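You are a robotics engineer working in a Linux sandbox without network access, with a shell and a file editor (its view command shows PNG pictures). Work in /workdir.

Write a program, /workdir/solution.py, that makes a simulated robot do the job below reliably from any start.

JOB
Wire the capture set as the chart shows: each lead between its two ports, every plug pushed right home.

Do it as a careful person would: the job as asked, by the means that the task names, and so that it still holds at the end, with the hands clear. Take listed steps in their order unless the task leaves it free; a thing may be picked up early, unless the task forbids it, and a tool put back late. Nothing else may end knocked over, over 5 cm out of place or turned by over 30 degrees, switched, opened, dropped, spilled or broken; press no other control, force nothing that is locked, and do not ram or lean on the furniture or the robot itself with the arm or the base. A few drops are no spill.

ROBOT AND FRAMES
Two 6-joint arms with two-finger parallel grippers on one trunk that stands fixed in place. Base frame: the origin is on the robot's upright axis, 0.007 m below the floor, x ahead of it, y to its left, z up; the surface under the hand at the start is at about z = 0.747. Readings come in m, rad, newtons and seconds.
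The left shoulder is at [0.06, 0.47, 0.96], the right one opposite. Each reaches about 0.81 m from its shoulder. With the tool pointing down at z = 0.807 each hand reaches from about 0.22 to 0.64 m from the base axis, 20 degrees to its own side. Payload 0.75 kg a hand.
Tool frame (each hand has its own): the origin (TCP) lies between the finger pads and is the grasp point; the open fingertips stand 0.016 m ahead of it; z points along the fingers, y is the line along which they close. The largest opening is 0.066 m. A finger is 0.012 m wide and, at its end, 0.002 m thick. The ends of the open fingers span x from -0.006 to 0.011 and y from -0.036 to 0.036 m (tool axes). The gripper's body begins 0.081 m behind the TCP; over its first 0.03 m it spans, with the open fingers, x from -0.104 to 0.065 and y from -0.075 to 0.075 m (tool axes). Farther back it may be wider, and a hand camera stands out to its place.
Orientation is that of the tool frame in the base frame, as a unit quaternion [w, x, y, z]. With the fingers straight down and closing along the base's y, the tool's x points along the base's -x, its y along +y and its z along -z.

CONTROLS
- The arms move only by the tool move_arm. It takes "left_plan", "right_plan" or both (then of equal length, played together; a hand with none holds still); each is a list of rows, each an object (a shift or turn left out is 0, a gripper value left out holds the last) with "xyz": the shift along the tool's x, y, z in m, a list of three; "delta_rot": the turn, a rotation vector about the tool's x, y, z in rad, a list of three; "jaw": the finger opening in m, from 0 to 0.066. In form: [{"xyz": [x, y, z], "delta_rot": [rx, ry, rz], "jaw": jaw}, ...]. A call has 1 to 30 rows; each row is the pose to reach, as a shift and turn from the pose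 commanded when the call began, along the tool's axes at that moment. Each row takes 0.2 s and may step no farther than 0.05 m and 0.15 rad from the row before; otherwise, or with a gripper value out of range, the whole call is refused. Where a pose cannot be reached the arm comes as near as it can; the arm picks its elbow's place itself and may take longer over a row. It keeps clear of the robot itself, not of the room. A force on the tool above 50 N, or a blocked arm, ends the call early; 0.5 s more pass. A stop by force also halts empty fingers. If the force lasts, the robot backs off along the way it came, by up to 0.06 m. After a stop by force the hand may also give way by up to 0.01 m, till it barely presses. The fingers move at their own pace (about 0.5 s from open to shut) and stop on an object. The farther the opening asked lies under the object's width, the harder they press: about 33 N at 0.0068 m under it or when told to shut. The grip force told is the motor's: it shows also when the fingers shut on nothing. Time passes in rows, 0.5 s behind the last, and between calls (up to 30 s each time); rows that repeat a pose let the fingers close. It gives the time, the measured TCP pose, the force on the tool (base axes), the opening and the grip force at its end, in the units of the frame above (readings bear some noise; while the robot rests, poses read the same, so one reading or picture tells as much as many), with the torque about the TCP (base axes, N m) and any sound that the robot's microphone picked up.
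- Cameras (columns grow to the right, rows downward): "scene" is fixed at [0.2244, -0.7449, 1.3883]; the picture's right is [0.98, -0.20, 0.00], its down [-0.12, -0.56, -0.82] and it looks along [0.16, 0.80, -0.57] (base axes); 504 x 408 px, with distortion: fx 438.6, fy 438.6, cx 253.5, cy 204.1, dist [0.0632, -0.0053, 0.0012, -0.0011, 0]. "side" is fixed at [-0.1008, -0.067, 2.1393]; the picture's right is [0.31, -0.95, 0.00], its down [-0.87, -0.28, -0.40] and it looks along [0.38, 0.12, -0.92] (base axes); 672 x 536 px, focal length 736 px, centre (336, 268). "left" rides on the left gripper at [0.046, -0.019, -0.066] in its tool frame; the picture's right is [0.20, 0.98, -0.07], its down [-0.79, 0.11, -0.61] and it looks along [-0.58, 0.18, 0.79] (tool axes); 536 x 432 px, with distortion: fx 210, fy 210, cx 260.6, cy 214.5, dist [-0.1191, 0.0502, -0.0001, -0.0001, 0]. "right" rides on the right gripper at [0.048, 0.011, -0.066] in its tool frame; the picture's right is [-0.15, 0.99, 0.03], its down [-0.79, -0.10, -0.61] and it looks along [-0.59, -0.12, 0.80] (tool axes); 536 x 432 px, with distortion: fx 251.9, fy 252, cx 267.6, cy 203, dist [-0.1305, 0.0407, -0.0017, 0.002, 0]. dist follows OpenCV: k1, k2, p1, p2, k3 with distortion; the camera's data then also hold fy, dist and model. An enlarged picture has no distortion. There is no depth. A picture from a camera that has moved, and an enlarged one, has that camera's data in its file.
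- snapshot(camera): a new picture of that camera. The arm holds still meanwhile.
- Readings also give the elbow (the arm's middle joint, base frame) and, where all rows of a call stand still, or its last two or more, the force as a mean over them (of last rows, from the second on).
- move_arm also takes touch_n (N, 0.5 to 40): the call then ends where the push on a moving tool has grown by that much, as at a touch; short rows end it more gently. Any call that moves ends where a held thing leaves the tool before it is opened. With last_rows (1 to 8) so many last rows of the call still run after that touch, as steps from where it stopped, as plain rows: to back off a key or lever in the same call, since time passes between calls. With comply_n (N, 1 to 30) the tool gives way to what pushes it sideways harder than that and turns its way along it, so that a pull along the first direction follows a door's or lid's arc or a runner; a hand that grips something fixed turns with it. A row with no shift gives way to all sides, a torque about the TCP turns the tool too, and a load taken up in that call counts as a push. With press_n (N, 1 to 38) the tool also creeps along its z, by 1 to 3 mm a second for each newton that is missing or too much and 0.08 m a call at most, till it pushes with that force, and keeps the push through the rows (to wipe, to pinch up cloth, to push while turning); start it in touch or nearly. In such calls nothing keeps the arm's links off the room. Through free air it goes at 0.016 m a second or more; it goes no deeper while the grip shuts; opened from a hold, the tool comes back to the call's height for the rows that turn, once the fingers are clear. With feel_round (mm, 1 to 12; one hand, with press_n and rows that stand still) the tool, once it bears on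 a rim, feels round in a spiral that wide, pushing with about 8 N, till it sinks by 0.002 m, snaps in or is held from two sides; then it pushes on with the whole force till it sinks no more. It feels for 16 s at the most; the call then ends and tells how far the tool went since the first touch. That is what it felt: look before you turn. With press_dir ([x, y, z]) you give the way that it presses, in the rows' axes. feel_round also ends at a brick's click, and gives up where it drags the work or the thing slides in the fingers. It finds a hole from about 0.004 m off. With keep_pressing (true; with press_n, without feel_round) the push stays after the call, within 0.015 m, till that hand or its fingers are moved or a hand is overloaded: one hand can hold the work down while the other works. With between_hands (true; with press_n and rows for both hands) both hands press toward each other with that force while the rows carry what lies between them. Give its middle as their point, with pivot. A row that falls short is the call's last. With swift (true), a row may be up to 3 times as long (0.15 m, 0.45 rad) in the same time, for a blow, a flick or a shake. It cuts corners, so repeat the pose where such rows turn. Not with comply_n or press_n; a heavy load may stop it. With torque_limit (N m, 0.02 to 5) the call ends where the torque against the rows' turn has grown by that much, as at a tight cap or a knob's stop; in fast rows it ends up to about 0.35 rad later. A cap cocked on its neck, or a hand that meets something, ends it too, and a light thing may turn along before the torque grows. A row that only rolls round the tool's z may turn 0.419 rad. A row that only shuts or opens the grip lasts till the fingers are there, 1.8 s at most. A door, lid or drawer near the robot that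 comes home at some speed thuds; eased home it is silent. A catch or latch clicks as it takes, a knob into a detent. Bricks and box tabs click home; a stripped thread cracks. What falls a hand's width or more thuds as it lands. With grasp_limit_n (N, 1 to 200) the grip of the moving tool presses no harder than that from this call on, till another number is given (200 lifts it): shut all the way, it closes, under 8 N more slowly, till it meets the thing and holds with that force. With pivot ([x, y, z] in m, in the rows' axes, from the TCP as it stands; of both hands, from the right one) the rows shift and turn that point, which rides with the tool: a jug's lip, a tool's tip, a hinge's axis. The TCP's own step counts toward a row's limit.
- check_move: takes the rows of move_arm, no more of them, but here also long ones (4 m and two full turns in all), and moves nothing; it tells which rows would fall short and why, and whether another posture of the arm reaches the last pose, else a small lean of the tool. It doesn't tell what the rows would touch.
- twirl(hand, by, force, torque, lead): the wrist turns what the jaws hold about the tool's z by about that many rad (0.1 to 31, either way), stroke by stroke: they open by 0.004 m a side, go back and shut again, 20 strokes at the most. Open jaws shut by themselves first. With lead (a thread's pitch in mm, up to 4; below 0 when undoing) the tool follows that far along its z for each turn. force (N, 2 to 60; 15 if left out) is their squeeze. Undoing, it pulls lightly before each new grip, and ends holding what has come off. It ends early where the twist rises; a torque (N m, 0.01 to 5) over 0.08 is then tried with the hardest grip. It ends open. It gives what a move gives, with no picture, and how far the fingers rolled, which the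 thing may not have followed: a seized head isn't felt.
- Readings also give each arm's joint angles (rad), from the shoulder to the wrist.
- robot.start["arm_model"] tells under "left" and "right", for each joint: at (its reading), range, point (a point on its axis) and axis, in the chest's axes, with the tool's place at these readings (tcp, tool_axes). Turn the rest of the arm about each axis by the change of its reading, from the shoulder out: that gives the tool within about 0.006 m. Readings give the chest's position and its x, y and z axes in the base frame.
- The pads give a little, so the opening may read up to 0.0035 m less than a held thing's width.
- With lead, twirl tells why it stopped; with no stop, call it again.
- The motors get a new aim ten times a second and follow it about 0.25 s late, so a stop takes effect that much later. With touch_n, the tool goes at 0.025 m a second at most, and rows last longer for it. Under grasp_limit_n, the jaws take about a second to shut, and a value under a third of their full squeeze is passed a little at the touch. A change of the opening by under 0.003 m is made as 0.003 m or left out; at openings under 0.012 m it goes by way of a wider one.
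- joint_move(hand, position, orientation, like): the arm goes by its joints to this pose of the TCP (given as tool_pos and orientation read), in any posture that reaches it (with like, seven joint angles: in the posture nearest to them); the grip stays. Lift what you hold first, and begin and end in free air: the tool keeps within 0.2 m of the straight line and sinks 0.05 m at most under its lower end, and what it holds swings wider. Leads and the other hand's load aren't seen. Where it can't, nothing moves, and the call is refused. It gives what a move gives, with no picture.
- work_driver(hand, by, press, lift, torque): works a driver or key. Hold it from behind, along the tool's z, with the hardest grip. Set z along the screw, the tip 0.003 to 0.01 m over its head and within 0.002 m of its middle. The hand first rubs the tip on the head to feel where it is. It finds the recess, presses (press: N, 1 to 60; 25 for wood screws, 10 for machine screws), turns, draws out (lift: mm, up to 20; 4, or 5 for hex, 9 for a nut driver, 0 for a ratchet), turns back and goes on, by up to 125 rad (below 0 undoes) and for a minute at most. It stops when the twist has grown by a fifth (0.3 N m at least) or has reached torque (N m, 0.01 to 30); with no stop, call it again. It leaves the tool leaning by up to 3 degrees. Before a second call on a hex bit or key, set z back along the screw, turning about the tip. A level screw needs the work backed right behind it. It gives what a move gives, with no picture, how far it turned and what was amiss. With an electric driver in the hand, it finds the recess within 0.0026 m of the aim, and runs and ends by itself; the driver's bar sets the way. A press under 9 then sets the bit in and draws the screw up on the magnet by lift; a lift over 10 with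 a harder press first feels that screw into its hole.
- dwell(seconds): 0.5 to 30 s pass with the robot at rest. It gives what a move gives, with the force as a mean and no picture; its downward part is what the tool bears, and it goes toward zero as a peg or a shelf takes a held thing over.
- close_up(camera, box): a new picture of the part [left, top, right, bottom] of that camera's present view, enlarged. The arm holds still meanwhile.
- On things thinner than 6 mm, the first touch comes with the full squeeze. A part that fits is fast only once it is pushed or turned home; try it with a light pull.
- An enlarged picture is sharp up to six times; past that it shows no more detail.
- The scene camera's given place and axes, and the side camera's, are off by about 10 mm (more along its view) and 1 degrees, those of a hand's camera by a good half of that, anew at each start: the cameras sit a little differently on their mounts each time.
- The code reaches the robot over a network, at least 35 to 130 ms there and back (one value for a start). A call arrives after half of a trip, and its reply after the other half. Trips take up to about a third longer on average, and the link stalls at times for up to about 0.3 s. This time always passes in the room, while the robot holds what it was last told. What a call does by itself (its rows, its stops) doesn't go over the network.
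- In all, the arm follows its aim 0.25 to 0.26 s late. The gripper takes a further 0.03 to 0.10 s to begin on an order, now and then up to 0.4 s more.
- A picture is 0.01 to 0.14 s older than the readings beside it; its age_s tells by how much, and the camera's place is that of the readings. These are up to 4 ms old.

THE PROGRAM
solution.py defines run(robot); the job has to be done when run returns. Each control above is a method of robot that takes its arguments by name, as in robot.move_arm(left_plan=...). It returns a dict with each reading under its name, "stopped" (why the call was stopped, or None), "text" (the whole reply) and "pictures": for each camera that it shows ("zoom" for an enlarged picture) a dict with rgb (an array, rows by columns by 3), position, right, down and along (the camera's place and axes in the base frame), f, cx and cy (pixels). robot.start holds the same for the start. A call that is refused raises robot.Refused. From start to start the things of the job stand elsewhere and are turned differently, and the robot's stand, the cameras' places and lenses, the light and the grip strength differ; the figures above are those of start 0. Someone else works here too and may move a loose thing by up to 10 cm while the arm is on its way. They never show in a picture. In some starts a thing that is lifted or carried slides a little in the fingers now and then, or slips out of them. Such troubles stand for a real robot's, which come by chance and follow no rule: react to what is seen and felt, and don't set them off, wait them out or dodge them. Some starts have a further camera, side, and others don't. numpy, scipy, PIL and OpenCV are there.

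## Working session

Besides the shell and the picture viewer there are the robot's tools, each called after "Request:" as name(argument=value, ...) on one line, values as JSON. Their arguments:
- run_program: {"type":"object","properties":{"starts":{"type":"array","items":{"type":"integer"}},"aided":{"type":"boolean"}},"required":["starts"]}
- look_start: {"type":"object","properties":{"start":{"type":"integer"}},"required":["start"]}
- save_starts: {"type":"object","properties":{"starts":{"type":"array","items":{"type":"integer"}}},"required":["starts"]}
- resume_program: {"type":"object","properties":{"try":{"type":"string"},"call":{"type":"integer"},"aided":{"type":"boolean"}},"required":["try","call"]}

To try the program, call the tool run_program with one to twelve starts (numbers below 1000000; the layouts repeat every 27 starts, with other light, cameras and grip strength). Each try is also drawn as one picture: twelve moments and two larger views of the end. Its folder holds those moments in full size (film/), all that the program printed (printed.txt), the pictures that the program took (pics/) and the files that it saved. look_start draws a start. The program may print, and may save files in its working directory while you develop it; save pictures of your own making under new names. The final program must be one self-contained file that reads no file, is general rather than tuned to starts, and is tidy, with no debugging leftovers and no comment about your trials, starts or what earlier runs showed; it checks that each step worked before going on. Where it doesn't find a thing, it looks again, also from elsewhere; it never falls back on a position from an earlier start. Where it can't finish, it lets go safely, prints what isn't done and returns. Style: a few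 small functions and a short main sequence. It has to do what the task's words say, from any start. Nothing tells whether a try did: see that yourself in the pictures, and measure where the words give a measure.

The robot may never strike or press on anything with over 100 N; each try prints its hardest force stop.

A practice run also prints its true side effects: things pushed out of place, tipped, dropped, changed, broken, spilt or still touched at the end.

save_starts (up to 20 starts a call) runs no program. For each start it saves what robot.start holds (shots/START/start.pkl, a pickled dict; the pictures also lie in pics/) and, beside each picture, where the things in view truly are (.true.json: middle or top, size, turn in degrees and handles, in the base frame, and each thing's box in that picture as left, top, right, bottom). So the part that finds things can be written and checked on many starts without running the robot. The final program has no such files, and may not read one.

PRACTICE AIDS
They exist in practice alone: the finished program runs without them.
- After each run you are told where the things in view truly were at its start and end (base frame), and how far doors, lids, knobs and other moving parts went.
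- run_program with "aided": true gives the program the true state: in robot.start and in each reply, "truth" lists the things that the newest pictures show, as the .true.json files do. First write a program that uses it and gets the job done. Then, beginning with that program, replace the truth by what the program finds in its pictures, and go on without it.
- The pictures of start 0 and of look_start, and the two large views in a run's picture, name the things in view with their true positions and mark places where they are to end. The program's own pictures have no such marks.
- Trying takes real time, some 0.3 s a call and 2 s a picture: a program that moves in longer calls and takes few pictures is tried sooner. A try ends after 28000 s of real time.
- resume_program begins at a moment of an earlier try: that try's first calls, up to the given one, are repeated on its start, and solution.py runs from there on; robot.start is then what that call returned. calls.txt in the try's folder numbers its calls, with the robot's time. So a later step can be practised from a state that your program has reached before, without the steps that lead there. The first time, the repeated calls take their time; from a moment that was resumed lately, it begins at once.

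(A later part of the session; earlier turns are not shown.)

```bash
cd /workdir && cat dev/parts/50_job* dev/rec.py dev/build.py dev/lg.py
```

```text
# ---------------------------------------------------------------- handling plugs

def holds(arm, shape):
    return -0.003 < arm.width - shape.width < 0.0002


def look_closely(bench, move):
    """The plug's pose, from two looks out of the hand above it."""
    arm, plug, grasp = move.arm, move.plug, move.plug.pose @ move.hold
    sides = (moved(lifted(bench, grasp), plug.pose[:3, 1] * y) for y in (0.055 * arm.side, -0.045 * arm.side, 0))
    views = []
    for pose in first_reachable(arm, (pose for pose in sides if clears_boxes(bench, pose))), moved(grasp, UP * 0.03):
        arm.swing(pose, jaw_for(plug.shape))
        views.append(arm.look_at(plug.pose[:3, 3], 0.04))
    plug = fit_plug(views[1:], plug, (0.012, 0.012, 0, 0, 0, 0.3))
    log(' hover', arm.robot.n, round(plug.fit, 2), (inv(move.plug.pose) @ plug.pose)[:2, 3] * 1000, tru(arm, plug))
    plug = fit_plug(views, plug, (0.01, 0.003, 0.008, 0, 0.3, 0))
    plug = fit_plug(views, plug, (0.001, 0.001, 0.001, 0, 0.1, 0.1))
    log(' stereo', round(plug.fit, 2), 'z%.1f p%.0f' % ((plug.pose[2, 3] - bench.table - plug.shape.height / 2) * 1000, np.degrees(plug.pose[2, 0])), tru(arm, plug))
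    if plug.fit < 0.5:
        raise Trouble(f"the {plug.colour} plug isn't where it was")
    return plug


def pick_up(bench, move):
    """Put the fingertips down beside the plug, grip it and lift it. Gives the tool's pose in the plug's frame."""
    arm, plug = move.arm, look_closely(bench, move)
    flat = frame([*plug.pose[:2, 3], bench.table + plug.shape.height / 2], UP * heading(plug.pose))
    grasp = moved(flat @ move.hold, UP * max(0, (plug.pose - flat)[2, 3] - 0.004))
    on_table = place(grasp, TIP_CORNERS)[:, 2].min() < bench.table + 0.002
    arm.move(moved(grasp, UP * 0.017), 0.004)
    drift = (arm.pose - grasp)[:3, 3] - UP * 0.017
    arm.move(moved(grasp, -0.7 * drift), 0.004, push=-4 * UP * on_table)
    log(' down', move.hold[0, 3].round(4), drift * 1000, (arm.pose - grasp)[:3, 3] @ plug.pose[:3, :3] * 1000, arm.force)
    arm.grip(0)
    x, _, z = place(inv(plug.pose), arm.pose[:3, 3])
    hold = moved(leaning(np.degrees(np.arcsin(arm.pose[:3, 2] @ plug.pose[:3, 0]))), (x, 0, z))
    log(' grip', round((arm.width - plug.shape.width) * 1000, 1), (hold - move.hold)[:3, 3] * 1000, tru(arm, plug._replace(pose=arm.pose @ inv(hold))))
    if arm.width < 0.003:
        raise Trouble(f"the fingers missed the {plug.colour} plug")
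    arm.move(moved(arm.pose, UP * 0.02), 0.007)
    arm.move(lifted(bench, grasp))
    return hold


def set_down(arm, bench, tool, shape):
    arm.swing(lifted(bench, tool), step=0.025)
    arm.move(moved(tool, UP * 0.015))
    arm.move(tool, 0.004, push=-2 * UP)
    arm.grip(jaw_for(shape))
    arm.move(moved(arm.pose, UP * LIFT))


def nose_in(arm, mouth, hold, shape):
    """Bring the held plug to the pose where its tip meets the port, after dry runs to learn how the arm strays."""
    tip, bias = np.array([shape.length / 2 + shape.nose, 0, 0]), np.zeros(3)
    for gain in (1, 0.5, 0.4):
        arm.move(mouth @ frame(bias - [0.022, 0, 0]) @ hold, 0.008)
        arm.move(mouth @ frame(bias - [0.004, 0, 0]) @ hold, 0.004)
        miss = place(inv(mouth) @ arm.pose @ inv(hold), tip) - tip + [0.004, 0, 0]
        log('  aim', miss * 1000)
        bias -= gain * miss
        if gain < 1 and norm(miss[1:]) < 0.001:
            break
    arm.move(mouth @ frame(bias - [0.02, 0, 0]) @ hold, 0.008)
    arm.move(mouth @ frame(bias + [0.002, 0, 0]) @ hold, 0.004)


def push_home(arm, seat, hold, plug):
    """Push harder and harder till the plug snaps home. False if it doesn't."""
    snaps, gaps = arm.snaps, []
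    for force in range(3, 31, 3):
        gaps.append(-(inv(seat) @ arm.pose @ inv(hold))[0, 3])
        log('  in', force - 3, tipat(arm, seat, hold, plug))
        snapped = arm.snaps > snaps
        stuck = force > 12 and gaps[0] - gaps[-1] < 0.0015 and gaps[-1] > plug.shape.nose - 0.003
        if norm(arm.force) > 40 or gaps[-1] < -0.004 or (stuck and not snapped):
            break
        arm.press(seat[:3, 0], force)
        if snapped:
            break
    log('  end', force, arm.snaps > snaps, tipat(arm, seat, hold, plug))
    arm.relax()
    return arm.snaps > snaps


def plug_in(bench, move, hold):
    """Carry the held plug to its port and push it home, trying round the mouth if it doesn't go in."""
    arm, shape, seat = move.arm, move.plug.shape, bench.seat(move.port)
    arm.swing(seat @ frame((-0.05, 0, 0.02)) @ hold, step=0.025)
    log(' held', tru(arm, move.plug._replace(pose=arm.pose @ inv(hold))))
    for z in (0, 0.0022, -0.0022):
        if not holds(arm, shape):
            break
        nose_in(arm, seat @ frame((-shape.nose, 0, z)), hold, shape)
        if push_home(arm, seat, hold, move.plug):
            arm.grip(jaw_for(shape))
            arm.move(moved(arm.pose, UP * 0.025 - seat[:3, 0] * 0.004), 0.007)
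            return True
    arm.move(seat @ frame((-0.04, 0, 0)) @ hold)
    return False


def is_home(arm, bench, port):
    """Whether the hand's camera shows the plug right home in this port."""
    seat = bench.seat(port)
    plug = fit_plug([arm.look_at(seat[:3, 3], 0.035)], Plug(COLOUR[port], bench.shape(port), seat, 0), (0.012, 0.003, 0, 0, 0, 0))
    log(' home?', port, arm.robot.n, round(plug.fit, 2), (inv(seat) @ plug.pose)[:2, 3] * 1000, tru(arm, plug))
    return plug.fit > 0.35


def let_go(arm, bench):
    """Lay whatever the hand holds on the table, and lift the hand off."""
    if 0.002 < arm.width < 0.022:
        height = place(arm.pose, TIP_CORNERS)[:, 2].min() - bench.table
        back = moved(lifted(bench, arm.pose), -UP * LIFT)
        arm.move(back)
        arm.move(moved(back, UP * (0.004 - height)))
        arm.grip(0.032)
    arm.move(lifted(bench, arm.pose))


def carry_out(survey, move):
    """Do one move; True if its port is filled by it."""
    bench, arm, shape = survey.bench, move.arm, move.plug.shape
    try:
        hold = pick_up(bench, move)
        firm = holds(arm, shape) and apart(hold, move.hold) < 0.005
        if move.direct and firm and can_plug(arm, bench, move.port, hold) and plug_in(bench, move, hold):
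            return is_home(arm, bench, move.port)
        spot = free_spot(survey, move, hold)
        log(' lay down', firm, spot is not None and spot[:2, 3] * 1000)
        if spot is None or arm.width < 0.003:
            raise Trouble(f"the {move.plug.colour} plug can't be laid down as meant")
        set_down(arm, bench, spot @ hold, shape)
    except Trouble as trouble:
        log(' TROUBLE', trouble, arm.robot.n)
        let_go(arm, bench)
    finally:
        retire(arm, bench)
    return False


def wire(bench, empty):
    """Fill the empty ports one by one, taking each off the list."""
    tries = dict.fromkeys(COLOUR, 0)
    while empty and sum(tries.values()) < 18:
        survey = look_over(bench, empty)
        move = choose_move(survey, tries)
        log(report(survey, move))
        if move is None:
            raise Trouble("no loose plug is in sight and in reach")
        tries[move.port] += 1
        if carry_out(survey, move):
            empty.remove(move.port)


def run(robot):
    log((robot := Rec(robot)).n)
    bench, empty = Bench([Arm(robot, "left"), Arm(robot, "right")]), list(COLOUR)
    try:
        for arm in bench.arms[::-1]:
            retire(arm, bench)
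        for arm in bench.arms:
            calibrate(arm, bench)
            retire(arm, bench)
        log(keep_state(bench))
        wire(bench, empty)
    except (Trouble, robot.Refused) as trouble:
        print(f"Stopped: {trouble}.")
    print(f"Not plugged in: {', '.join(empty)}." if empty else "All leads are plugged in.")
    log(verdict(robot, bench))
import pickle, time
np.set_printoptions(precision=1,suppress=True,linewidth=200)
_log=[]
def log(*a):
    if not _log: _log.append(open('log.txt','w'))
    print(*a,file=_log[0],flush=True)
class Rec:
    """dev only: records every call"""
    def __init__(s,robot):
        s._r=robot; s.start=robot.start; s.Refused=robot.Refused; s.f=open('calls.pkl','wb'); pickle.dump(robot.start,s.f); s.n=0; s.truth=robot.start.get('truth')
    def __getattr__(s,name):
        def call(**kw):
            r=getattr(s._r,name)(**kw); s.n+=1
            if r.get('truth'): s.truth=r['truth']
            lite=dict(r); lite['pictures']={k:{a:b for a,b in p.items() if a!='rgb'} for k,p in r['pictures'].items()}
            pickle.dump((name,kw,lite),s.f); s.f.flush()
            if name not in('close_up','snapshot'):
                extra=[l for l in r['text'].split('\n') if not l.startswith(('left_','right_','chest','clock','stops so far')) and 'joints allow' not in l]
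                if extra: log('   [%d]'%s.n,extra)
            return r
        return call
def tru(arm,plug):
    """truth relative to a plug estimate: mm along/across/up, yaw, tilt"""
    T=[t for t in (arm.robot.truth or []) if t['name']==plug.colour+' plug']
    if not T: return ''
    sh=plug.shape; c=plug.pose@frame(((sh.nose-0.012)/2,0,0))
    t=min(T,key=lambda t:norm(t['centre']-c[:3,3]))
    return 'T%s a%.0f t%d'%(place(inv(c),np.array(t['centre']))*1000,(t['yaw']+90-np.degrees(heading(c))+180)%360-180,t['tilt']-90)
def tipat(arm,seat,hold,plug):
    tip=np.array([plug.shape.length/2+plug.shape.nose,0,0]); p=arm.pose@inv(hold)
    return '%s F%s %s'%((place(inv(seat)@p,tip)-tip)*1000,np.round(arm.force@seat[:3,:3]).astype(int),tru(arm,plug._replace(pose=p)))
def verdict(robot,bench):
    for a in bench.arms: a.look_at(place(bench.row,(-0.07,0.04+0.2*a.side,0)),0.18)
    return 'END %d'%robot.n
def keep_state(bench):
    pickle.dump((bench.state,[a.tips_seen for a in bench.arms]),open('state.pkl','wb'))
    return 'cal C%.3f %s sd %.2f'%(bench.state[-1],{tuple(t['size']) for t in bench.arms[0].robot.truth or [] if t['name']=='white plug' and t['size'][2]<.045},bench.misses(bench.state).std())
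def report(survey,move):
    pairs=survey.match(); B=survey.bench; arms=B.arms
    im=np.full(survey.nearest.shape+(3,),120,np.uint8); im[np.isinf(survey.nearest)]=(90,60,90)
    for c,v in (('black',0),('white',255),('orange',(0,120,255)),('blue',(255,60,0))): im[survey.leads[c]>0]=v
    for p in pairs.values():
        a,b=(place(inv(survey.origin)@p.pose,np.array([[0,0,0],[0.025,0,0]]))[:,1::-1]/CELL).astype(int)
        cv2.line(im,tuple(map(int,a)),tuple(map(int,b)),(0,0,255) if move and p.fit==move.plug.fit else (0,255,0),2)
    im=im[::-1,::-1].copy(); cv2.putText(im,'%d %s'%(arms[0].robot.n,move and move.port),(4,236),0,0.7,(0,255,255),2)
    cv2.imwrite('map%04d.png'%arms[0].robot.n,im)
    return '== %d '%arms[0].robot.n+(' '.join(map(str,(move.port,move.arm.name,round(np.degrees(np.arcsin(move.hold[0,2]))),move.plug.pose[:2,3]*1000,round(np.degrees(heading(move.plug.pose))),'' if move.direct else 'STAGE','c%.2f'%roomiest(survey,move.plug,-0.004,0.002)[1]))) if move else 'None')+' | '+' '.join('%s %.2f/%.1f'%(n[:2],p.fit,awkwardness(survey,pairs,n)) for n,p in pairs.items())
def zoom(robot,cam,point,half):
    p=robot.snapshot(camera=cam)['pictures'][cam]; l=place(inv(camera_pose(p)),np.array(point,float))
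    K=np.array([[p['f'],0,p['cx']],[0,p['f'],p['cy']],[0,0,1]]); m=cv2.projectPoints(l[None],np.zeros(3),np.zeros(3),K,np.array(p.get('dist',np.zeros(5)),float))[0].ravel()
    robot.close_up(camera=cam,box=[int(v) for v in (*(m-half),*(m+half))])
import glob,sys,re
src=''.join(open(f).read() for f in sorted(glob.glob('/workdir/dev/parts/*.py'))).rstrip()+'\n'
open('/workdir/dev/core.py','w').write(src+'\nimport os\ndef log(*a):\n    if os.environ.get("V"): print(*a)\ndef tru(*a): return None\n')
if len(sys.argv)>1:
    if sys.argv[1]=='final': open('/workdir/solution.py','w').write(re.sub(r'(?m)^ *log\(.*\n','',src))
    else: open('/workdir/solution.py','w').write(src+'\n'+open('/workdir/dev/rec.py').read()+'\n'+open(sys.argv[1]).read())
# usage: lg.py run [first last] [full]
import sys,re
from replay import rundir
a,b=(int(sys.argv[2]),int(sys.argv[3])) if len(sys.argv)>3 else (0,1e9); full=sys.argv[-1]=='full'; n=0
for l in open(rundir(sys.argv[1])+'/log.txt'):
    if l.startswith('=='): n=int(l.split()[1]); l=l if full else l.split('|')[0]
    if a<=n<=b and (full or not re.match(r"  (in|aim)|fingers|cal|.*heard: snap",l)): print(re.sub(r'\[ ','[',re.sub(' +',' ',l.rstrip()))[:130])
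```

```bash
cd /workdir/dev && python3 build.py none.py && wc ../solution.py
```

```text
 1081  6137 52628 ../solution.py
```

Request:
run_program(starts=[0,2,12], aided=true)

```text
start 0: the program ran to its end; ended at 1386 s after 790 calls; force stops 0; side effects: none; picture: runs/017_start0/film.png
truly, at the start (base frame, m): black lead middle [0.34, 0.405, 0.749]; black plug middle [0.444, 0.443, 0.753], turned -99.0 degrees; black plug middle [0.426, 0.335, 0.753], turned -99.0 degrees; white lead middle [0.298, 0.177, 0.748]; white plug middle [0.396, 0.231, 0.751], turned -92.0 degrees; white plug middle [0.391, 0.112, 0.752], turned -94.0 degrees; orange lead middle [0.301, 0.094, 0.749]; orange plug middle [0.422, 0.194, 0.752], turned -93.0 degrees; orange plug middle [0.398, -0.024, 0.751], turned -96.0 degrees; blue lead middle [0.355, -0.248, 0.749]; blue plug middle [0.464, -0.209, 0.753], turned -101.0 degrees; blue plug middle [0.44, -0.327, 0.753], turned -101.0 degrees; wiring chart middle [0.737, 0.354, 0.915], turned -89.0 degrees
truly, at the end (base frame, m): black lead middle [0.406, 0.264, 0.755]; black plug middle [0.523, 0.235, 0.778], turned -90.0 degrees; black plug middle [0.449, 0.209, 0.753], turned -109.0 degrees; white lead middle [0.398, 0.291, 0.754]; white plug middle [0.484, 0.353, 0.751], turned -77.0 degrees; white plug middle [0.484, 0.31, 0.754], turned -69.0 degrees; orange lead middle [0.407, -0.155, 0.755]; orange plug middle [0.465, 0.021, 0.752], turned -57.0 degrees; orange plug middle [0.535, -0.28, 0.777], turned -90.0 degrees; blue lead middle [0.419, -0.115, 0.755]; blue plug middle [0.53, -0.019, 0.778], turned -88.0 degrees; blue plug middle [0.451, -0.274, 0.753], turned -151.0 degrees
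Not plugged in: CHARGE, LOW, POWER, TRACK, DATA.

start 2: the program ran to its end; ended at 985 s after 578 calls; force stops 0; side effects: none; picture: runs/017_start2/film.png
truly, at the start (base frame, m): black lead middle [0.302, 0.327, 0.747]; black plug middle [0.391, 0.391, 0.751], turned -84.0 degrees; black plug middle [0.402, 0.282, 0.751], turned -84.0 degrees; white lead middle [0.351, 0.224, 0.747]; white plug middle [0.468, 0.245, 0.749], turned -117.0 degrees; white plug middle [0.414, 0.138, 0.75], turned -117.0 degrees; orange lead middle [0.279, -0.039, 0.747]; orange plug middle [0.401, 0.056, 0.75], turned -97.0 degrees; orange plug middle [0.372, -0.162, 0.749], turned -97.0 degrees; blue lead middle [0.253, -0.224, 0.748]; blue plug middle [0.368, -0.212, 0.752], turned -115.0 degrees; blue plug middle [0.317, -0.321, 0.752], turned -115.0 degrees; tea tray leaflet middle [0.683, -0.212, 0.877], turned 84.0 degrees; wiring chart middle [0.732, 0.298, 0.9], turned -95.0 degrees
truly, at the end (base frame, m): black lead middle [0.407, 0.169, 0.77]; black plug middle [0.503, 0.191, 0.777], turned -97.0 degrees; black plug middle [0.491, 0.094, 0.778], turned -96.0 degrees; white lead middle [0.415, 0.177, 0.757]; white plug middle [0.392, 0.218, 0.752], turned -67.0 degrees; white plug middle [0.509, 0.259, 0.777], turned -92.0 degrees; orange lead middle [0.376, -0.156, 0.759]; orange plug middle [0.48, -0.01, 0.777], turned -95.0 degrees; orange plug middle [0.449, -0.321, 0.775], turned -99.0 degrees; blue lead middle [0.374, -0.123, 0.76]; blue plug middle [0.477, -0.062, 0.777], turned -95.0 degrees; blue plug middle [0.462, -0.206, 0.777], turned -96.0 degrees
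All leads are plugged in.

start 12: the program ran to its end; ended at 1227 s after 692 calls; force stops 0; side effects: none; picture: runs/017_start12/film.png
truly, at the start (base frame, m): black lead middle [0.437, 0.321, 0.738]; black plug middle [0.539, 0.364, 0.742], turned -98.0 degrees; black plug middle [0.525, 0.254, 0.742], turned -97.0 degrees; white lead middle [0.331, 0.128, 0.739]; white plug middle [0.427, 0.181, 0.741], turned -94.0 degrees; white plug middle [0.427, 0.065, 0.741], turned -93.0 degrees; orange lead middle [0.391, 0.118, 0.738]; orange plug middle [0.535, 0.175, 0.741], turned -113.0 degrees; orange plug middle [0.446, -0.026, 0.74], turned -115.0 degrees; blue lead middle [0.309, -0.212, 0.738]; blue plug middle [0.417, -0.171, 0.742], turned -101.0 degrees; blue plug middle [0.395, -0.289, 0.742], turned -100.0 degrees
truly, at the end (base frame, m): black lead middle [0.475, 0.228, 0.75]; black plug middle [0.567, 0.25, 0.767], turned -97.0 degrees; black plug middle [0.559, 0.153, 0.768], turned -95.0 degrees; white lead middle [0.475, 0.365, 0.749]; white plug middle [0.589, 0.438, 0.765], turned -94.0 degrees; white plug middle [0.517, 0.325, 0.747], turned -81.0 degrees; orange lead middle [0.451, -0.092, 0.751]; orange plug middle [0.55, 0.049, 0.768], turned -95.0 degrees; orange plug middle [0.525, -0.263, 0.766], turned -98.0 degrees; blue lead middle [0.446, -0.067, 0.75]; blue plug middle [0.548, -0.003, 0.768], turned -95.0 degrees; blue plug middle [0.535, -0.147, 0.768], turned -95.0 degrees
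Not plugged in: LOW.
```

```bash
cd /workdir/dev && python3 lg.py 017_start0
```

```text
0
== 99 TRACK left 20 [424.9 193.6] -4 c0.00
 hover 103 0.94 [-0.9 -0.8] T[0. 1. -1.9] a-0 t0
 stereo 0.94 z-0.1 p1 T[-0.2 1. -1.7] a1 t0
 down -0.0029 [-0.7 0.4 -0.6] [1.1 0.2 -0.1] [-7.7 4.9 8.6]
 grip -1.1 [1.5 0. 0.1] T[-0.2 1. -1.7] a0 t0
 lay down True [462.8 30.4]
== 118 TRACK left 20 [463.1 32.5] -36 c0.00
 hover 122 0.94 [0. -1.5] T[-0.8 0.1 -1.9] a-1 t0
 stereo 0.94 z0.2 p2 T[-0.8 0.1 -1.9] a-0 t0
 down -0.0029 [1. -1.4 -0.3] [-2. 0.1 0.7] [-1.4 2.5 16.1]
 grip -0.9 [-2. 0. 0.5] T[0.6 0.1 -1. ] a-1 t-2
 lay down True [462.8 30.4]
== 137 TRACK left 20 [461.5 31.6] -33 c0.00
 hover 141 0.94 [-0.1 -1.6] T[-0.9 0.2 -1.9] a-0 t0
 stereo 0.94 z0.2 p2 T[-0.7 -0. -1.9] a0 t0
 down -0.0029 [1. 0.2 1. ] [-1.4 1.2 0.5] [-4.7 5.9 12.4]
 grip -1.1 [-1.2 0. 0.6] T[-0.2 1.1 -1.9] a-0 t0
 lay down True [462.8 30.4]
== 156 SYNC right 20 [400.6 -28.5] 21 c0.00
 hover 160 0.93 [-1. -1.6] T[0.4 2.5 -2.4] a0 t0
 stereo 0.92 z0.1 p1 T[-0.7 2.5 -2.4] a0 t0
 down -0.0029 [0.3 0.1 -1.1] [0.9 -0.8 -0.9] [-1. 0. 4.4]
 grip -1.3 [2. 0. -1.2] T[-0.1 2.4 -2.4] a-0 t0
 held T[-0.5 0.6 -3.6] a-0 t-1
 end 15 False [-6.9 0.4 -2.1] F[-28 -4 3] T[-1. 0.9 -3.9] a-0 t-3
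 end 12 True [-1. 0.4 1.2] F[-25 -5 1] T[-0.8 0.7 -3.9] a-0 t-2
 home? SYNC 193 0.93 [-0. 0.2] T[-1.9 0.9 -2.3] a-0 t-2
== 198 TRACK right 20 [463.2 27.2] 37 STAGE c0.00
 hover 202 0.94 [-2.2 -1.9] T[0.9 2.8 -1.9] a-1 t0
 stereo 0.9 z0.0 p-1 T[0.2 2.7 -1.9] a-1 t0
 down -0.0029 [0.5 -2.9 -4.5] [-0. 0.9 -0.6] [-1.9 -4. 5.3]
 grip -1.1 [0.8 0. -1. ] T[1.2 2.8 -1.9] a-0 t0
 lay down True [463. 20.4]
== 217 TRACK right 20 [468.3 24.1] 37 STAGE c0.00
 hover 221 0.94 [-2.1 -1.7] T[0.8 2.7 -1.9] a0 t0
 stereo 0.92 z-0.9 p-2 T[-0.1 2.5 -1.1] a-1 t0
 down -0.0029 [1.3 -3.3 -2.6] [0.3 1. -0.7] [-10. -13.5 7.6]
 grip -1.1 [0.6 0. -0. ] T[0.5 2.1 -1. ] a-0 t0
 lay down True [463. 20.4]
== 236 POWER left 20 [429.3 334.5] -9 c0.00
 hover 240 0.81 [-0.3 -1.8] T[-1.5 1.6 -1.7] a2 t0
 stereo 0.81 z-4.3 p10 T[-4.2 0.1 3.7] a2 t0
 down -0.0029 [2.7 0.9 1.5] [-2.5 0.4 -0. ] [-1.4 0.5 13. ]
 grip -1.0 [0.1 0. 4.4] T[-4. 0.8 3.6] a1 t0
 held T[-3.1 0.9 1.9] a1 t-10
 end 27 False [-3.5 -0.4 -1.1] F[-39 10 -2] T[-4.1 1.2 2.2] a-0 t-12
 end 24 False [-3.2 -0. 0. ] F[-39 13 2] T[-3.4 1.9 2.3] a-0 t-14
 end 30 False [-2.9 -0.2 -0.9] F[-43 11 -1] T[-3.8 1.6 2.2] a1 t-12
 lay down True [460.6 134.4]
== 304 POWER left 20 [460.6 136.4] -4 c0.00
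 hover 308 0.84 [0.3 -2.6] T[-3.3 1.8 -1.7] a0 t0
 stereo 0.84 z-2.5 p11 T[-4. 0.7 1.8] a1 t0
 down -0.0029 [0.9 1.5 0.1] [-1.4 -0.3 0.5] [-8.2 10.2 11.7]
 grip -1.0 [1.1 0. 3.4] T[-3.6 1.1 1.8] a-1 t0
 held T[-2.7 1. 1. ] a-1 t-11
 end 27 False [-2.3 -0.4 -0.4] F[-39 11 0] T[-4.2 2.1 1.3] a0 t-9
 end 30 False [-3.6 -0.5 1. ] F[-42 11 -3] T[-3. 2. 1.3] a-0 t-13
 end 27 False [-2.4 -0.4 -0.8] F[-40 10 0] T[-3.1 1.9 1.5] a-0 t-9
 lay down True [460.6 134.4]
== 377 POWER left 20 [462.1 136.4] -4 c0.00
 hover 381 0.81 [0.7 -2.6] T[-3.3 1.9 -1.7] a0 t0
 stereo 0.82 z-2.5 p9 T[-3.5 0.9 1.6] a1 t0
 down -0.0029 [1.2 -1.5 0.9] [-0.9 1.2 0.1] [0.1 0.4 14.5]
 grip -1.0 [1.5 0. 3.2] T[-3.6 1.9 1.6] a1 t0
 held T[-2.9 1.6 0.5] a-0 t-9
 end 27 False [-3.3 -0.3 -0.3] F[-40 11 0] T[-3.3 2. 0.9] a-1 t-10
 end 30 False [-4.1 -0.2 0.9] F[-41 10 -2] T[-2.5 1.5 1.6] a-1 t-13
 end 27 False [-3.9 -0.3 0.4] F[-39 11 -2] T[-2.7 1.6 1.4] a-1 t-11
 lay down True [460.6 134.4]
== 446 TRACK right 20 [467.5 23.9] 36 STAGE c0.00
 hover 450 0.95 [-1.3 -2. ] T[0.8 2.6 -1.9] a-0 t0
 stereo 0.92 z-1.1 p-1 T[-0.4 2.4 -0.9] a-1 t0
 down -0.0029 [1.7 -1. -0.8] [-0.1 -0.1 -0.7] [3.9 4.4 10.6]
 grip -1.1 [-0.5 0. 0.1] T[0.1 2.4 -0.9] a-1 t0
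 lay down True [463. 20.4]
== 465 LINK right 25 [465.4 -208.7] -11 c0.00
 hover 469 0.94 [-0.8 -1.7] T[-0.3 1.1 -2.5] a1 t0
 stereo 0.84 z0.1 p-1 T[-0.7 1.1 -2.7] a1 t0
 down -0.0043 [0.6 1.2 0.9] [0.1 -1. 0.2] [-0.5 1.5 13.6]
 grip -1.2 [-0.2 0. -0. ] T[-1.3 1.3 -2.7] a-1 t0
 held T[0.1 1.2 -1.9] a0 t1
 end 30 False [-3.9 0.5 -0.4] F[-41 -16 1] T[-0.2 0.6 -2.3] a-0 t1
 end 18 True [-0.3 0.3 -0.1] F[-30 -12 -1] T[-0.8 1. -2.4] a-0 t1
 home? LINK 509 0.92 [-1.4 0. ] T[0.3 0.9 -3.1] a1 t1
== 514 MAIN left 20 [430.1 335.2] 44 c0.00
 hover 518 0.82 [0.6 -0.9] T[-2.2 2.2 -1.7] a-1 t0
 stereo 0.83 z-1.2 p1 T[-2.9 1.7 -0.4] a-1 t0
 down -0.0029 [1.7 0.5 1. ] [-0.9 0.1 -0.3] [1.9 1.7 7.6]
 grip -0.7 [-0.8 0. 1. ] T[-2.2 2.3 -0.4] a-0 t0
 held T[-3.8 1.3 -1.6] a0 t-1
 end 21 True [3.2 0. -1. ] F[-37 8 1] T[-3.9 1.8 -1.1] a-1 t-2
 home? MAIN 543 0.57 [1. -0.2] T[-1.7 1.3 -1.9] a-0 t-2
== 548 CHARGE left 20 [402. 231.] -2 c0.00
 hover 552 0.91 [-2.1 -0.9] T[-1. 0.8 -2.4] a-2 t0
 stereo 0.95 z-1.8 p-9 T[-5. 0.7 -1.7] a1 t0
 down -0.0029 [1. -1.4 2.3] [-0.8 0.5 -0.3] [-2. -1.8 17.5]
 grip -1.1 [-2.9 0. 0.7] T[-5.1 1.4 -1.7] a1 t0
 lay down True [437.6 351.1]
== 567 CHARGE left 20 [438.2 349.6] 14 c0.00
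 hover 571 0.89 [-2. -0.8] T[-1.3 1.6 -1.4] a0 t-4
 stereo 0.93 z-1.1 p-11 T[-4.3 1.5 -1.7] a0 t-4
 down -0.0029 [0.7 0.5 -0.5] [-1.9 -0.4 -0.9] [1.5 -1.1 10.8]
 grip -1.1 [-4.6 0. -0.7] T[-4.3 1.5 -1.7] a1 t-3
 lay down True [467.6 351.7]
== 586 POWER left 20 [364.9 190.9] -61 c0.00
 hover 590 0.88 [2.5 -1.9] T[-3.4 -0.1 -1.7] a1 t0
 stereo 0.87 z-2.2 p11 T[-3.9 -0.8 1.5] a2 t0
 down -0.0029 [2.4 -1.7 0.8] [-3.4 -1.7 0.5] [-3. 3. 13.5]
 grip -1.0 [-0.9 0. 3. ] T[-4.3 -0.9 1.6] a0 t0
 held T[-3.3 1.7 0.3] a0 t-11
 end 24 False [-2.4 -0.1 -0.4] F[-39 13 2] T[-4.1 1.3 0.8] a1 t-9
 end 30 False [-2.6 -0.3 0.3] F[-44 11 -1] T[-4. 1.9 1.1] a0 t-11
 end 15 False [-6.2 -3.3 -3.8] F[-30 11 3] T[-3.4 1.6 -0. ] a1 t-11
 lay down True [460.6 134.4]
== 650 CHARGE left 20 [453.8 263.1] 19 c0.00
 hover 654 0.92 [-2.7 -0.8] T[-1.3 1.7 -0.4] a1 t-6
 stereo 0.94 z0.2 p-12 T[-3.8 1.6 -2. ] a1 t-6
 down -0.0029 [0.3 0.6 -0.3] [-0.6 -0.5 -0.2] [1.3 2.2 12.4]
 grip -1.1 [-4.1 0. -1.5] T[-4.1 1.4 -3.1] a-1 t-4
 lay down True [477.6 352. ]
== 669 LOW left 20 [427.3 104.7] -52 c0.00
 hover 673 0.95 [-3. -1.] T[-0.2 -0.3 -1.9] a1 t0
 stereo 0.95 z-0.8 p-9 T[-4.1 0.5 -2.1] a1 t0
 down -0.0029 [0.3 0.3 -0.6] [0.3 1.6 0.2] [-3.4 2.2 6.9]
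 grip -1.1 [-1.8 0. 0.4] T[-4.2 0.1 -2.1] a1 t0
 held T[-4. 1.4 -2. ] a1 t9
 end 24 False [-1.7 0. -4.2] F[-42 8 4] T[-4.9 1.1 -2. ] a1 t6
 end 27 False [-4.3 -0.4 0.6] F[-44 7 3] T[-5.3 1. -0.9] a-0 t5
 end 27 False [0.3 0.4 -2.7] F[-42 6 2] T[-5.8 1.5 -2.4] a-1 t4
 lay down True [456.7 321.1]
== 734 LOW left 20 [464.3 321.6] 35 c0.00
 hover 738 0.91 [0.4 1.4] T[-1. 0.8 -0.9] a1 t-7
 stereo 0.93 z2.9 p-3 T[1.3 1.4 -3.8] a-0 t-7
 down -0.0029 [0.5 0.2 0. ] [0. -1.9 -0.5] [-3.7 -0.1 6.9]
 grip -1.1 [-0.2 0. -3.6] T[1.3 2.6 -3.8] a0 t-7
 held T[0.9 1. -3.8] a1 t-5
 end 15 False [-9.5 -0.5 -2.5] F[-27 4 2] T[-0. 1.1 -3.3] a-0 t-6
 end 15 False [-8.8 -0.9 0.7] F[-32 6 6] T[0.4 1.5 -3.8] a-0 t-7
 end 15 False [-9.2 -1. -4.6] F[-29 5 4] T[-0.3 1.7 -3.3] a-0 t-6
 lay down True [476.9 311.6]
END 790
```

```bash
cd /workdir/dev && python3 lg.py 017_start2 | grep -v "^ down" ; python3 lg.py 017_start12 | grep -v "^ down"
```

```text
0
== 101 TRACK left 25 [412.6 55.7] -8 c0.00
 hover 105 0.93 [-0.3 0.8] T[-9.2 -1.8 0. ] a-1 t0
 stereo 0.92 z0.3 p3 T[-9.1 -1.7 0.3] a0 t0
 grip -1.0 [1.1 0. -0.9] T[-8.7 -2. 0.3] a-1 t0
 held T[-8.6 -1.7 0.1] a-0 t-3
 end 21 True [0.1 -2.2 1.1] F[-37 15 1] T[-8.8 0.3 0.6] a0 t-2
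 home? TRACK 130 0.9 [-0.1 -0.6] T[-9.6 -1.4 1.2] a0 t-1
== 135 SYNC right 20 [383.9 -162.3] -6 c0.00
 hover 139 0.91 [-1.5 0.9] T[-7.5 -2. -0.5] a1 t0
 stereo 0.91 z0.0 p3 T[-7.7 -2. 0. ] a1 t0
 grip -1.4 [0.9 0. 0.3] T[-7.6 -2. 1. ] a0 t0
 held T[-7.9 -0.9 0.9] a0 t-3
 end 18 True [0.6 -0.4 -0.9] F[-32 -6 2] T[-8.7 -1.3 1.1] a0 t-4
 home? SYNC 161 0.9 [0.3 -0.1] T[-8.3 -1.6 0.1] a-1 t-3
== 166 LINK right 20 [376.9 -211.7] -25 c0.00
 hover 170 0.89 [0.2 1.1] T[-7.9 -5.1 0.4] a0 t0
 stereo 0.88 z1.0 p8 T[-5.7 -5. 0.1] a0 t0
 grip -1.1 [1.1 0. -0.6] T[-4.7 -4.5 0. ] a0 t0
 held T[-6.5 -0.7 -1.6] a0 t-8
 end 15 False [-13.8 1.8 -0.7] F[-26 -15 4] T[-7.7 -2.2 -0.9] a0 t-8
 end 30 False [-7.4 1.5 1.6] F[-39 -16 0] T[-7. -2.6 -0.4] a-1 t-2
 end 15 False [-14.2 3.1 -4.3] F[-23 -13 2] T[-7.4 -2.4 -0.4] a0 t-3
 lay down True [427.3 -74.4]
== 227 LINK right 20 [432.1 -72.1] -4 c0.00
 hover 231 0.94 [-1.5 1.1] T[-8.3 -1.8 0.4] a0 t0
 stereo 0.94 z0.0 p1 T[-8.2 -1.8 0.6] a-1 t0
 grip -1.1 [0.6 0. 0.5] T[-8.3 -1.3 0.6] a0 t0
 held T[-8.8 -1.1 0.2] a0 t-1
 end 30 False [-2.7 1.3 -0.2] F[-40 -18 0] T[-8.7 -1.9 1.3] a-1 t0
 end 27 False [-4.9 0.9 -0.7] F[-39 -19 4] T[-9.5 -2.7 1.1] a1 t-2
 end 30 False [-0.5 1.4 -0.7] F[-39 -16 2] T[-9.8 -2.5 1.8] a-1 t1
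 home? LINK 288 0.92 [-2.1 -0.5] T[-7.2 -1.7 -0.1] a1 t1
== 293 DATA right 20 [341.7 -278.9] -70 c0.00
 hover 297 0.9 [-1.5 -0.9] T[-0.3 -8.6 0.4] a2 t0
 stereo 0.92 z0.6 p2 T[0. -8.9 -0.2] a1 t0
 grip -1.1 [0.2 0. -0.4] T[0. -8.9 -0.2] a1 t0
 held T[-6.8 -1.7 -0.3] a0 t-2
 end 18 True [-0.8 0.2 -0.1] F[-31 -9 2] T[-7.4 -1.9 0.1] a-0 t1
 home? DATA 319 0.91 [-0.1 -0.6] T[-8. -1.3 0.2] a0 t1
== 324 CHARGE left 20 [482.3 242.7] -26 c0.00
 hover 328 0.92 [-2.9 0.3] T[-8. -5. -0.5] a2 t0
 stereo 0.94 z-0.2 p-9 T[-11.1 -4.9 -2.6] a1 t0
 grip -1.4 [0.2 0. 0.9] T[-11.1 -5.5 -2.6] a0 t0
 lay down True [479. 284.6]
== 343 CHARGE left 20 [480.7 282.3] -9 c0.00
 hover 347 0.91 [-2. 0.3] T[-8.9 -2. -0.5] a1 t0
 stereo 0.92 z2.0 p2 T[-7.6 -1.9 -2. ] a-0 t0
 grip -1.4 [0.4 0. -0.9] T[-8. -1.1 -1. ] a1 t0
 held T[-7.4 -0.5 -2.4] a0 t-2
 end 15 False [-7.6 -0.8 -1.9] F[-29 1 6] T[-7.7 -1. -3.2] a1 t-5
 end 12 True [-1.7 -0.5 1.9] F[-29 1 4] T[-7.6 -0.9 -2.6] a0 t-4
 home? CHARGE 380 0.92 [-1. 0.] T[-8.4 -1. 0.3] a-1 t-3
== 385 LOW left 20 [431.7 142. ] -68 c0.00
 hover 389 0.93 [-2.7 0.3] T[-2.5 -10. 0. ] a0 t0
 stereo 0.88 z0.6 p-4 T[-5.6 -9.4 -1.2] a1 t0
 grip -1.0 [1. 0. -0.7] T[-6.4 -9.9 -1.1] a-1 t0
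 held T[-12. -0.4 -2.4] a-1 t4
 end 18 True [3.3 -0.9 0.2] F[-36 6 5] T[-12.9 -0.3 -2.3] a0 t3
 home? LOW 411 0.93 [-1.8 -0.9] T[-7.8 -0.5 -1.4] a0 t3
== 416 POWER left 20 [413.8 278.8] 4 c0.00
 hover 420 0.83 [2.7 1. ] T[-12. -0.3 0.2] a1 t0
 stereo 0.84 z-1.8 p-10 T[-12. 0.1 -0.4] a1 t0
 grip -1.0 [-1.2 0. 2.1] T[-11.8 -0. -0.3] a1 t0
 [426] ['heard: pop']
 held T[-11.5 -1.3 2.4] a-1 t10
 end 15 False [-6.1 -1.6 1.2] F[-25 8 3] T[-12.2 -0.5 2.5] a-0 t10
 end 30 False [7.6 -3.5 0.5] F[-33 8 -2] T[-17.9 -1. -2.4] a-6 t52
 end 9 False [7.2 4.8 5.5] F[-8 5 1] T[-18. -1.8 -2.2] a-6 t51
 lay down True [436.8 101.2]
== 478 POWER left 20 [447.2 102.5] 11 c0.00
 hover 482 0.84 [0.3 1.2] T[-11.6 1.9 3.2] a-13 t12
 stereo 0.92 z2.0 p13 T[-9.5 1.7 3.9] a-11 t12
 grip -0.8 [3.1 0. -2.3] T[-9.6 1.5 2.8] a-10 t11
 lay down True [436.8 101.2]
== 497 POWER left 20 [442.6 101.9] 8 c0.00
 hover 501 0.82 [0.5 1. ] T[-11.4 0.7 3.2] a-12 t12
 stereo 0.9 z3.0 p16 T[-8.8 0.7 3.2] a-8 t12
 grip -1.0 [2.1 0. -2.9] T[-9.6 0. 3.5] a-7 t11
 lay down True [436.8 101.2]
== 516 MAIN left 20 [405.7 342.1] 54 c0.00
 hover 520 0.91 [2.6 0.2] T[-6.9 7.7 0.2] a-1 t0
 stereo 0.91 z0.0 p1 T[-6.9 7.7 0.4] a-1 t0
 grip -0.8 [0.4 0. 1.2] T[-7.8 8. 0.4] a0 t0
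 held T[-10.9 -0.5 0.8] a1 t-1
 end 21 True [1.7 -0.9 -0.9] F[-36 6 1] T[-11.2 -0.4 1.6] a1 t-1
 home? MAIN 543 0.73 [-0.3 0. ] T[-9.1 -1.5 0.8] a-1 t-1
== 548 POWER left 20 [443.3 96.5] -4 c0.00
 hover 552 0.82 [1.1 0.1] T[-11.8 -0.7 2.2] a-8 t10
 stereo 0.87 z1.8 p15 T[-9.8 -1. 3.5] a-4 t10
 grip -0.8 [1.8 0. -1.8] T[-9.1 -2.4 4.2] a-7 t12
 held T[-9.3 -0.9 0.9] a2 t-3
 end 21 True [-0.8 -0.6 -0.4] F[-36 11 0] T[-9.5 -0.8 1.4] a1 t-1
 home? POWER 575 0.72 [0.2 0.2] T[-10.5 -1.3 0.8] a0 t-1
END 578
0
== 99 CHARGE left 20 [430.2 180.3] -4 c0.00
 hover 103 0.92 [-0.5 0.6] T[0.2 -0.1 -1. ] a0 t-4
 stereo 0.93 z1.7 p-1 T[1.7 0. -2.7] a-0 t-4
 grip -1.0 [0.6 0. -1.9] T[1.9 0.2 -2.7] a-1 t-3
 lay down True [524.2 442.5]
== 118 CHARGE left 20 [529. 441.6] 9 c0.00
 hover 122 0.92 [-2.7 -1.2] T[0.8 2.4 -2. ] a1 t0
 stereo 0.93 z-1.5 p-7 T[-3.3 2.1 -1.3] a1 t0
 grip -1.0 [-1.5 0. -0.2] T[-3.8 2.4 -1.3] a0 t0
 lay down True [533.7 331.1]
== 137 CHARGE left 20 [535. 333.2] -16 c0.00
 hover 141 0.93 [-2.3 -1.2] T[-0.1 1.4 -2. ] a2 t0
 stereo 0.94 z-0.7 p-7 T[-4.1 1.3 -2.2] a2 t0
 grip -1.0 [-1. 0. -0.3] T[-4.7 1.3 -2.3] a1 t0
 lay down True [533.7 331.1]
== 156 LINK right 20 [416. -171.8] -10 STAGE c0.00
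 hover 160 0.94 [-1.8 -0.7] T[2.8 1.8 -2.4] a-0 t0
 stereo 0.94 z0.5 p2 T[2.8 1.6 -2.9] a-1 t0
 grip -1.1 [2. 0. -0.6] T[2.6 1.9 -2.9] a-0 t0
 lay down True [440. 16.3]
== 175 DATA right 20 [399.6 -250.6] -62 c0.00
 hover 179 0.92 [-0.6 -2. ] T[1.3 2.2 -2.4] a1 t0
 stereo 0.93 z-0.2 p1 T[1. 2.1 -2.2] a1 t0
 grip -1.1 [1.4 0. -0.4] T[0.1 1.6 -2.2] a-0 t0
 held T[3.2 1.4 -2.7] a-1 t-2
 end 18 True [0.3 0.2 -0.1] F[-25 -4 -1] T[2.5 1.9 -1.6] a-1 t0
 home? DATA 201 0.94 [0. -0.2] T[2.7 1.7 -1.7] a0 t1
== 206 LINK left 40 [445. 14.3] 24 c0.00
 hover 210 0.97 [-1.5 0.8] T[3.8 -0.8 -1.4] a0 t-3
 stereo 0.94 z0.6 p-1 T[4.3 -0.7 -1.9] a0 t-3
 grip -1.1 [-0.9 0. -0.4] T[3.9 0.6 -1.9] a0 t-3
 held T[4.5 1.4 -3.3] a0 t-3
 end 15 False [-15. -2.6 0.3] F[-27 13 6] T[4.3 1.3 -2.3] a0 t-2
 end 18 True [-1.2 -0.3 0.3] F[-34 16 4] T[3.3 1.5 -2.4] a-0 t0
 home? LINK 247 0.96 [-1.8 -0.6] T[3.9 1.6 -1.9] a0 t0
== 252 CHARGE left 20 [533.1 330.8] -16 c0.00
 hover 256 0.92 [-2. -0.4] T[-0.6 1. -2. ] a1 t0
 stereo 0.96 z-1.7 p-7 T[-5.7 1.2 -1.5] a1 t0
 grip -1.0 [-1.9 0. 0.3] T[-5.8 1.1 -1.5] a0 t0
 held T[-6.6 1.6 -0.6] a0 t8
 end 27 False [8.2 1.8 6. ] F[-30 -1 1] T[-14.6 2.5 0.9] a0 t-9
 end 9 False [7.7 1.2 10.2] F[-6 -2 1] T[-14. 1.9 0.6] a1 t-5
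 end 9 False [7.1 -2.2 6.8] F[-6 0 1] T[-14.1 2.1 -0.1] a-0 t-6
 lay down True [533.7 331.1]
== 308 CHARGE left 20 [523.9 333.7] -21 c0.00
 hover 312 0.93 [-1.8 -0.5] T[0.3 1.2 -2. ] a0 t0
 stereo 0.95 z-0.9 p-8 T[-4. 1.5 -2.1] a1 t0
 grip -1.0 [-0.9 0. -0.3] T[-3.9 0.6 -2.1] a-1 t0
 lay down True [533.7 331.1]
== 327 TRACK left 20 [537.1 173. ] -23 c0.00
 hover 331 0.94 [-0.4 0. ] T[-0.3 1.1 -1.7] a-0 t0
 stereo 0.94 z0.6 p4 T[0.3 1.1 -2.2] a-0 t0
 grip -1.2 [-2.5 0. -0.2] T[1.2 1.6 -2.3] a-1 t0
 lay down True [483.9 54.1]
== 346 SYNC right 25 [446.7 -27.4] -24 c0.00
 hover 350 0.89 [2. -1.5] T[-0.2 2.4 -2. ] a-1 t0
 stereo 0.9 z-0.3 p-2 T[0.5 2.6 -1.8] a0 t0
 grip -1.0 [-3.5 0. 0.3] T[0.4 1.9 -1.8] a-2 t0
 held T[0.7 1.3 -1.2] a-1 t2
 end 18 True [1.7 0.2 -0.1] F[-34 -8 4] T[-0.1 1.1 -0.8] a-1 t-3
 home? SYNC 374 0.91 [0.1 0.9] T[1.4 1.1 -1.5] a-2 t0
== 379 TRACK left 25 [524.4 39. ] 8 c0.00
 hover 383 0.94 [-0. 0.3] T[1.8 0.8 -1.7] a0 t-1
 stereo 0.94 z0.9 p2 T[2.6 0.8 -2.6] a0 t-1
 grip -1.2 [-0.6 0. -0.5] T[2.7 0.8 -2.6] a-0 t0
 held T[3.2 1.2 -3.2] a0 t-3
 end 18 True [-1.2 -0.2 0.3] F[-33 11 0] T[2.9 2.1 -2.5] a-0 t0
 home? TRACK 407 0.94 [-1. 0.3] T[2.8 0.9 -2. ] a0 t0
== 412 POWER left 20 [527.2 253.5] -7 c0.00
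 hover 416 0.79 [2.9 -0.8] T[-3.6 1. -1.6] a-1 t0
 stereo 0.81 z-5.2 p4 T[-4. -0.1 4. ] a-0 t0
 grip -1.1 [-1.3 0. 5.3] T[-4.8 1.3 4.1] a-0 t0
 lay down False [493.7 157.6]
== 431 POWER left 20 [490.5 156.1] -17 c0.00
 hover 435 0.79 [0.3 -0.1] T[-0.8 1.6 -1.6] a0 t0
 stereo 0.81 z-4.5 p5 T[-4.4 0.4 3.5] a0 t0
 grip -1.1 [-0.3 0. 4.8] T[-4.5 0.5 3.5] a0 t0
 held T[-3.9 0.8 3.1] a-0 t-5
 end 27 False [9.6 -1.1 17.4] F[-14 -2 2] T[-8.9 1.9 6.3] a-6 t-57
 end 12 False [9.4 4.4 17.6] F[-13 3 0] T[-8.2 1.5 6.3] a-5 t-57
 end 9 False [4.7 6.6 4.2] F[-8 5 1] T[-8.8 1.4 6.2] a-5 t-58
 lay down True [493.7 157.6]
== 490 POWER left 20 [489.1 147.4] 3 c0.00
 hover 494 0.78 [3.5 -0.2] T[-4.1 0.7 -0.6] a-0 t-3
 stereo 0.8 z-1.5 p6 T[-1.4 -0.2 1.2] a1 t-3
 grip -0.8 [2.3 0. 1.7] T[-0.4 1.3 1.1] a-2 t-3
 held T[-0.9 0.5 0.3] a-2 t-9
 end 30 False [5.3 -0.8 6.9] F[-23 -1 1] T[-9. 2.3 1.5] a-6 t-27
 end 15 False [5.8 3.4 11.1] F[-26 7 3] T[-9.7 1.6 2.3] a-6 t-39
 end 9 False [5. 4. 6.7] F[-12 5 2] T[-8.9 1.4 2.6] a-6 t-39
 lay down True [493.7 157.6]
== 549 MAIN left 20 [544.7 351.2] 40 c0.00
 hover 553 0.84 [-2.1 -1.2] T[1.3 2.7 -1.6] a1 t0
 stereo 0.83 z-1.8 p1 T[-0.4 2. 0.3] a-1 t0
 grip -0.8 [-2.2 0. 1.3] T[-1.3 2.7 0.3] a0 t0
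 held T[-1.3 1.5 -0.6] a1 t-1
 end 24 True [7.4 -0.7 1.6] F[-27 3 -4] T[-8.7 2.2 -2.7] a1 t-5
 home? MAIN 577 0.51 [10.2 2.5] T[-11.5 -0.5 -0.8] a-1 t-2
== 582 POWER left 20 [499.9 147.6] -9 c0.00
 hover 586 0.74 [2.8 -0.9] T[-3.3 0.9 -1.6] a1 t0
 stereo 0.74 z2.0 p4 T[-2.3 1.1 -3.3] a1 t0
 grip -0.8 [-1.6 0. -1.5] T[-2.2 1.2 -3.3] a0 t0
 held T[-1.6 0.8 -3.4] a-0 t-4
 end 15 True [3.2 -0.3 1.2] F[-29 6 2] T[-2.7 1.7 -3.3] a1 t0
 home? POWER 607 0.55 [1.6 -0.5] T[-1.2 2.1 -2.1] a0 t0
== 612 CHARGE left 20 [492.9 295.7] 40 c0.00
 hover 616 0.93 [-0.9 -0.9] T[1.2 2.1 -1. ] a2 t-3
 stereo 0.94 z0.5 p1 T[1.7 1.9 -1.4] a1 t-3
 grip -1.0 [-1. 0. -1.] T[0.9 2.1 -1.4] a-0 t-2
 held T[-0.7 1.4 -0.8] a1 t-4
 end 12 True [0.8 0.1 -1.2] F[-31 -1 4] T[-1.9 1.7 -0.7] a0 t-2
 home? CHARGE 636 0.86 [-0.5 -0.6] T[-0.7 2.3 -1.1] a1 t0
== 641 LOW left 20 [450.8 153.1] -75 c0.00
 hover 645 0.91 [2.1 0. ] T[-1.1 -0.5 0.3] a3 t-4
 stereo 0.87 z2.4 p1 T[-1.3 -0.3 -2.1] a1 t-4
 grip -0.9 [-2.1 0. -2.5] T[-8.9 -0.8 -3. ] a2 t-4
 held T[-9.5 1.4 -3.3] a1 t-4
 end 12 False [4.3 -0.2 3.1] F[-16 1 1] T[-10.4 1.5 -2.7] a1 t-5
 end 18 False [4.6 -0.7 5.1] F[-27 1 0] T[-10.7 1.8 -2.5] a2 t-14
 end 12 False [4.3 -0.1 5.7] F[-19 1 0] T[-10.5 2.2 -2.1] a1 t-12
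 lay down True [509.7 323.3]
END 692
```

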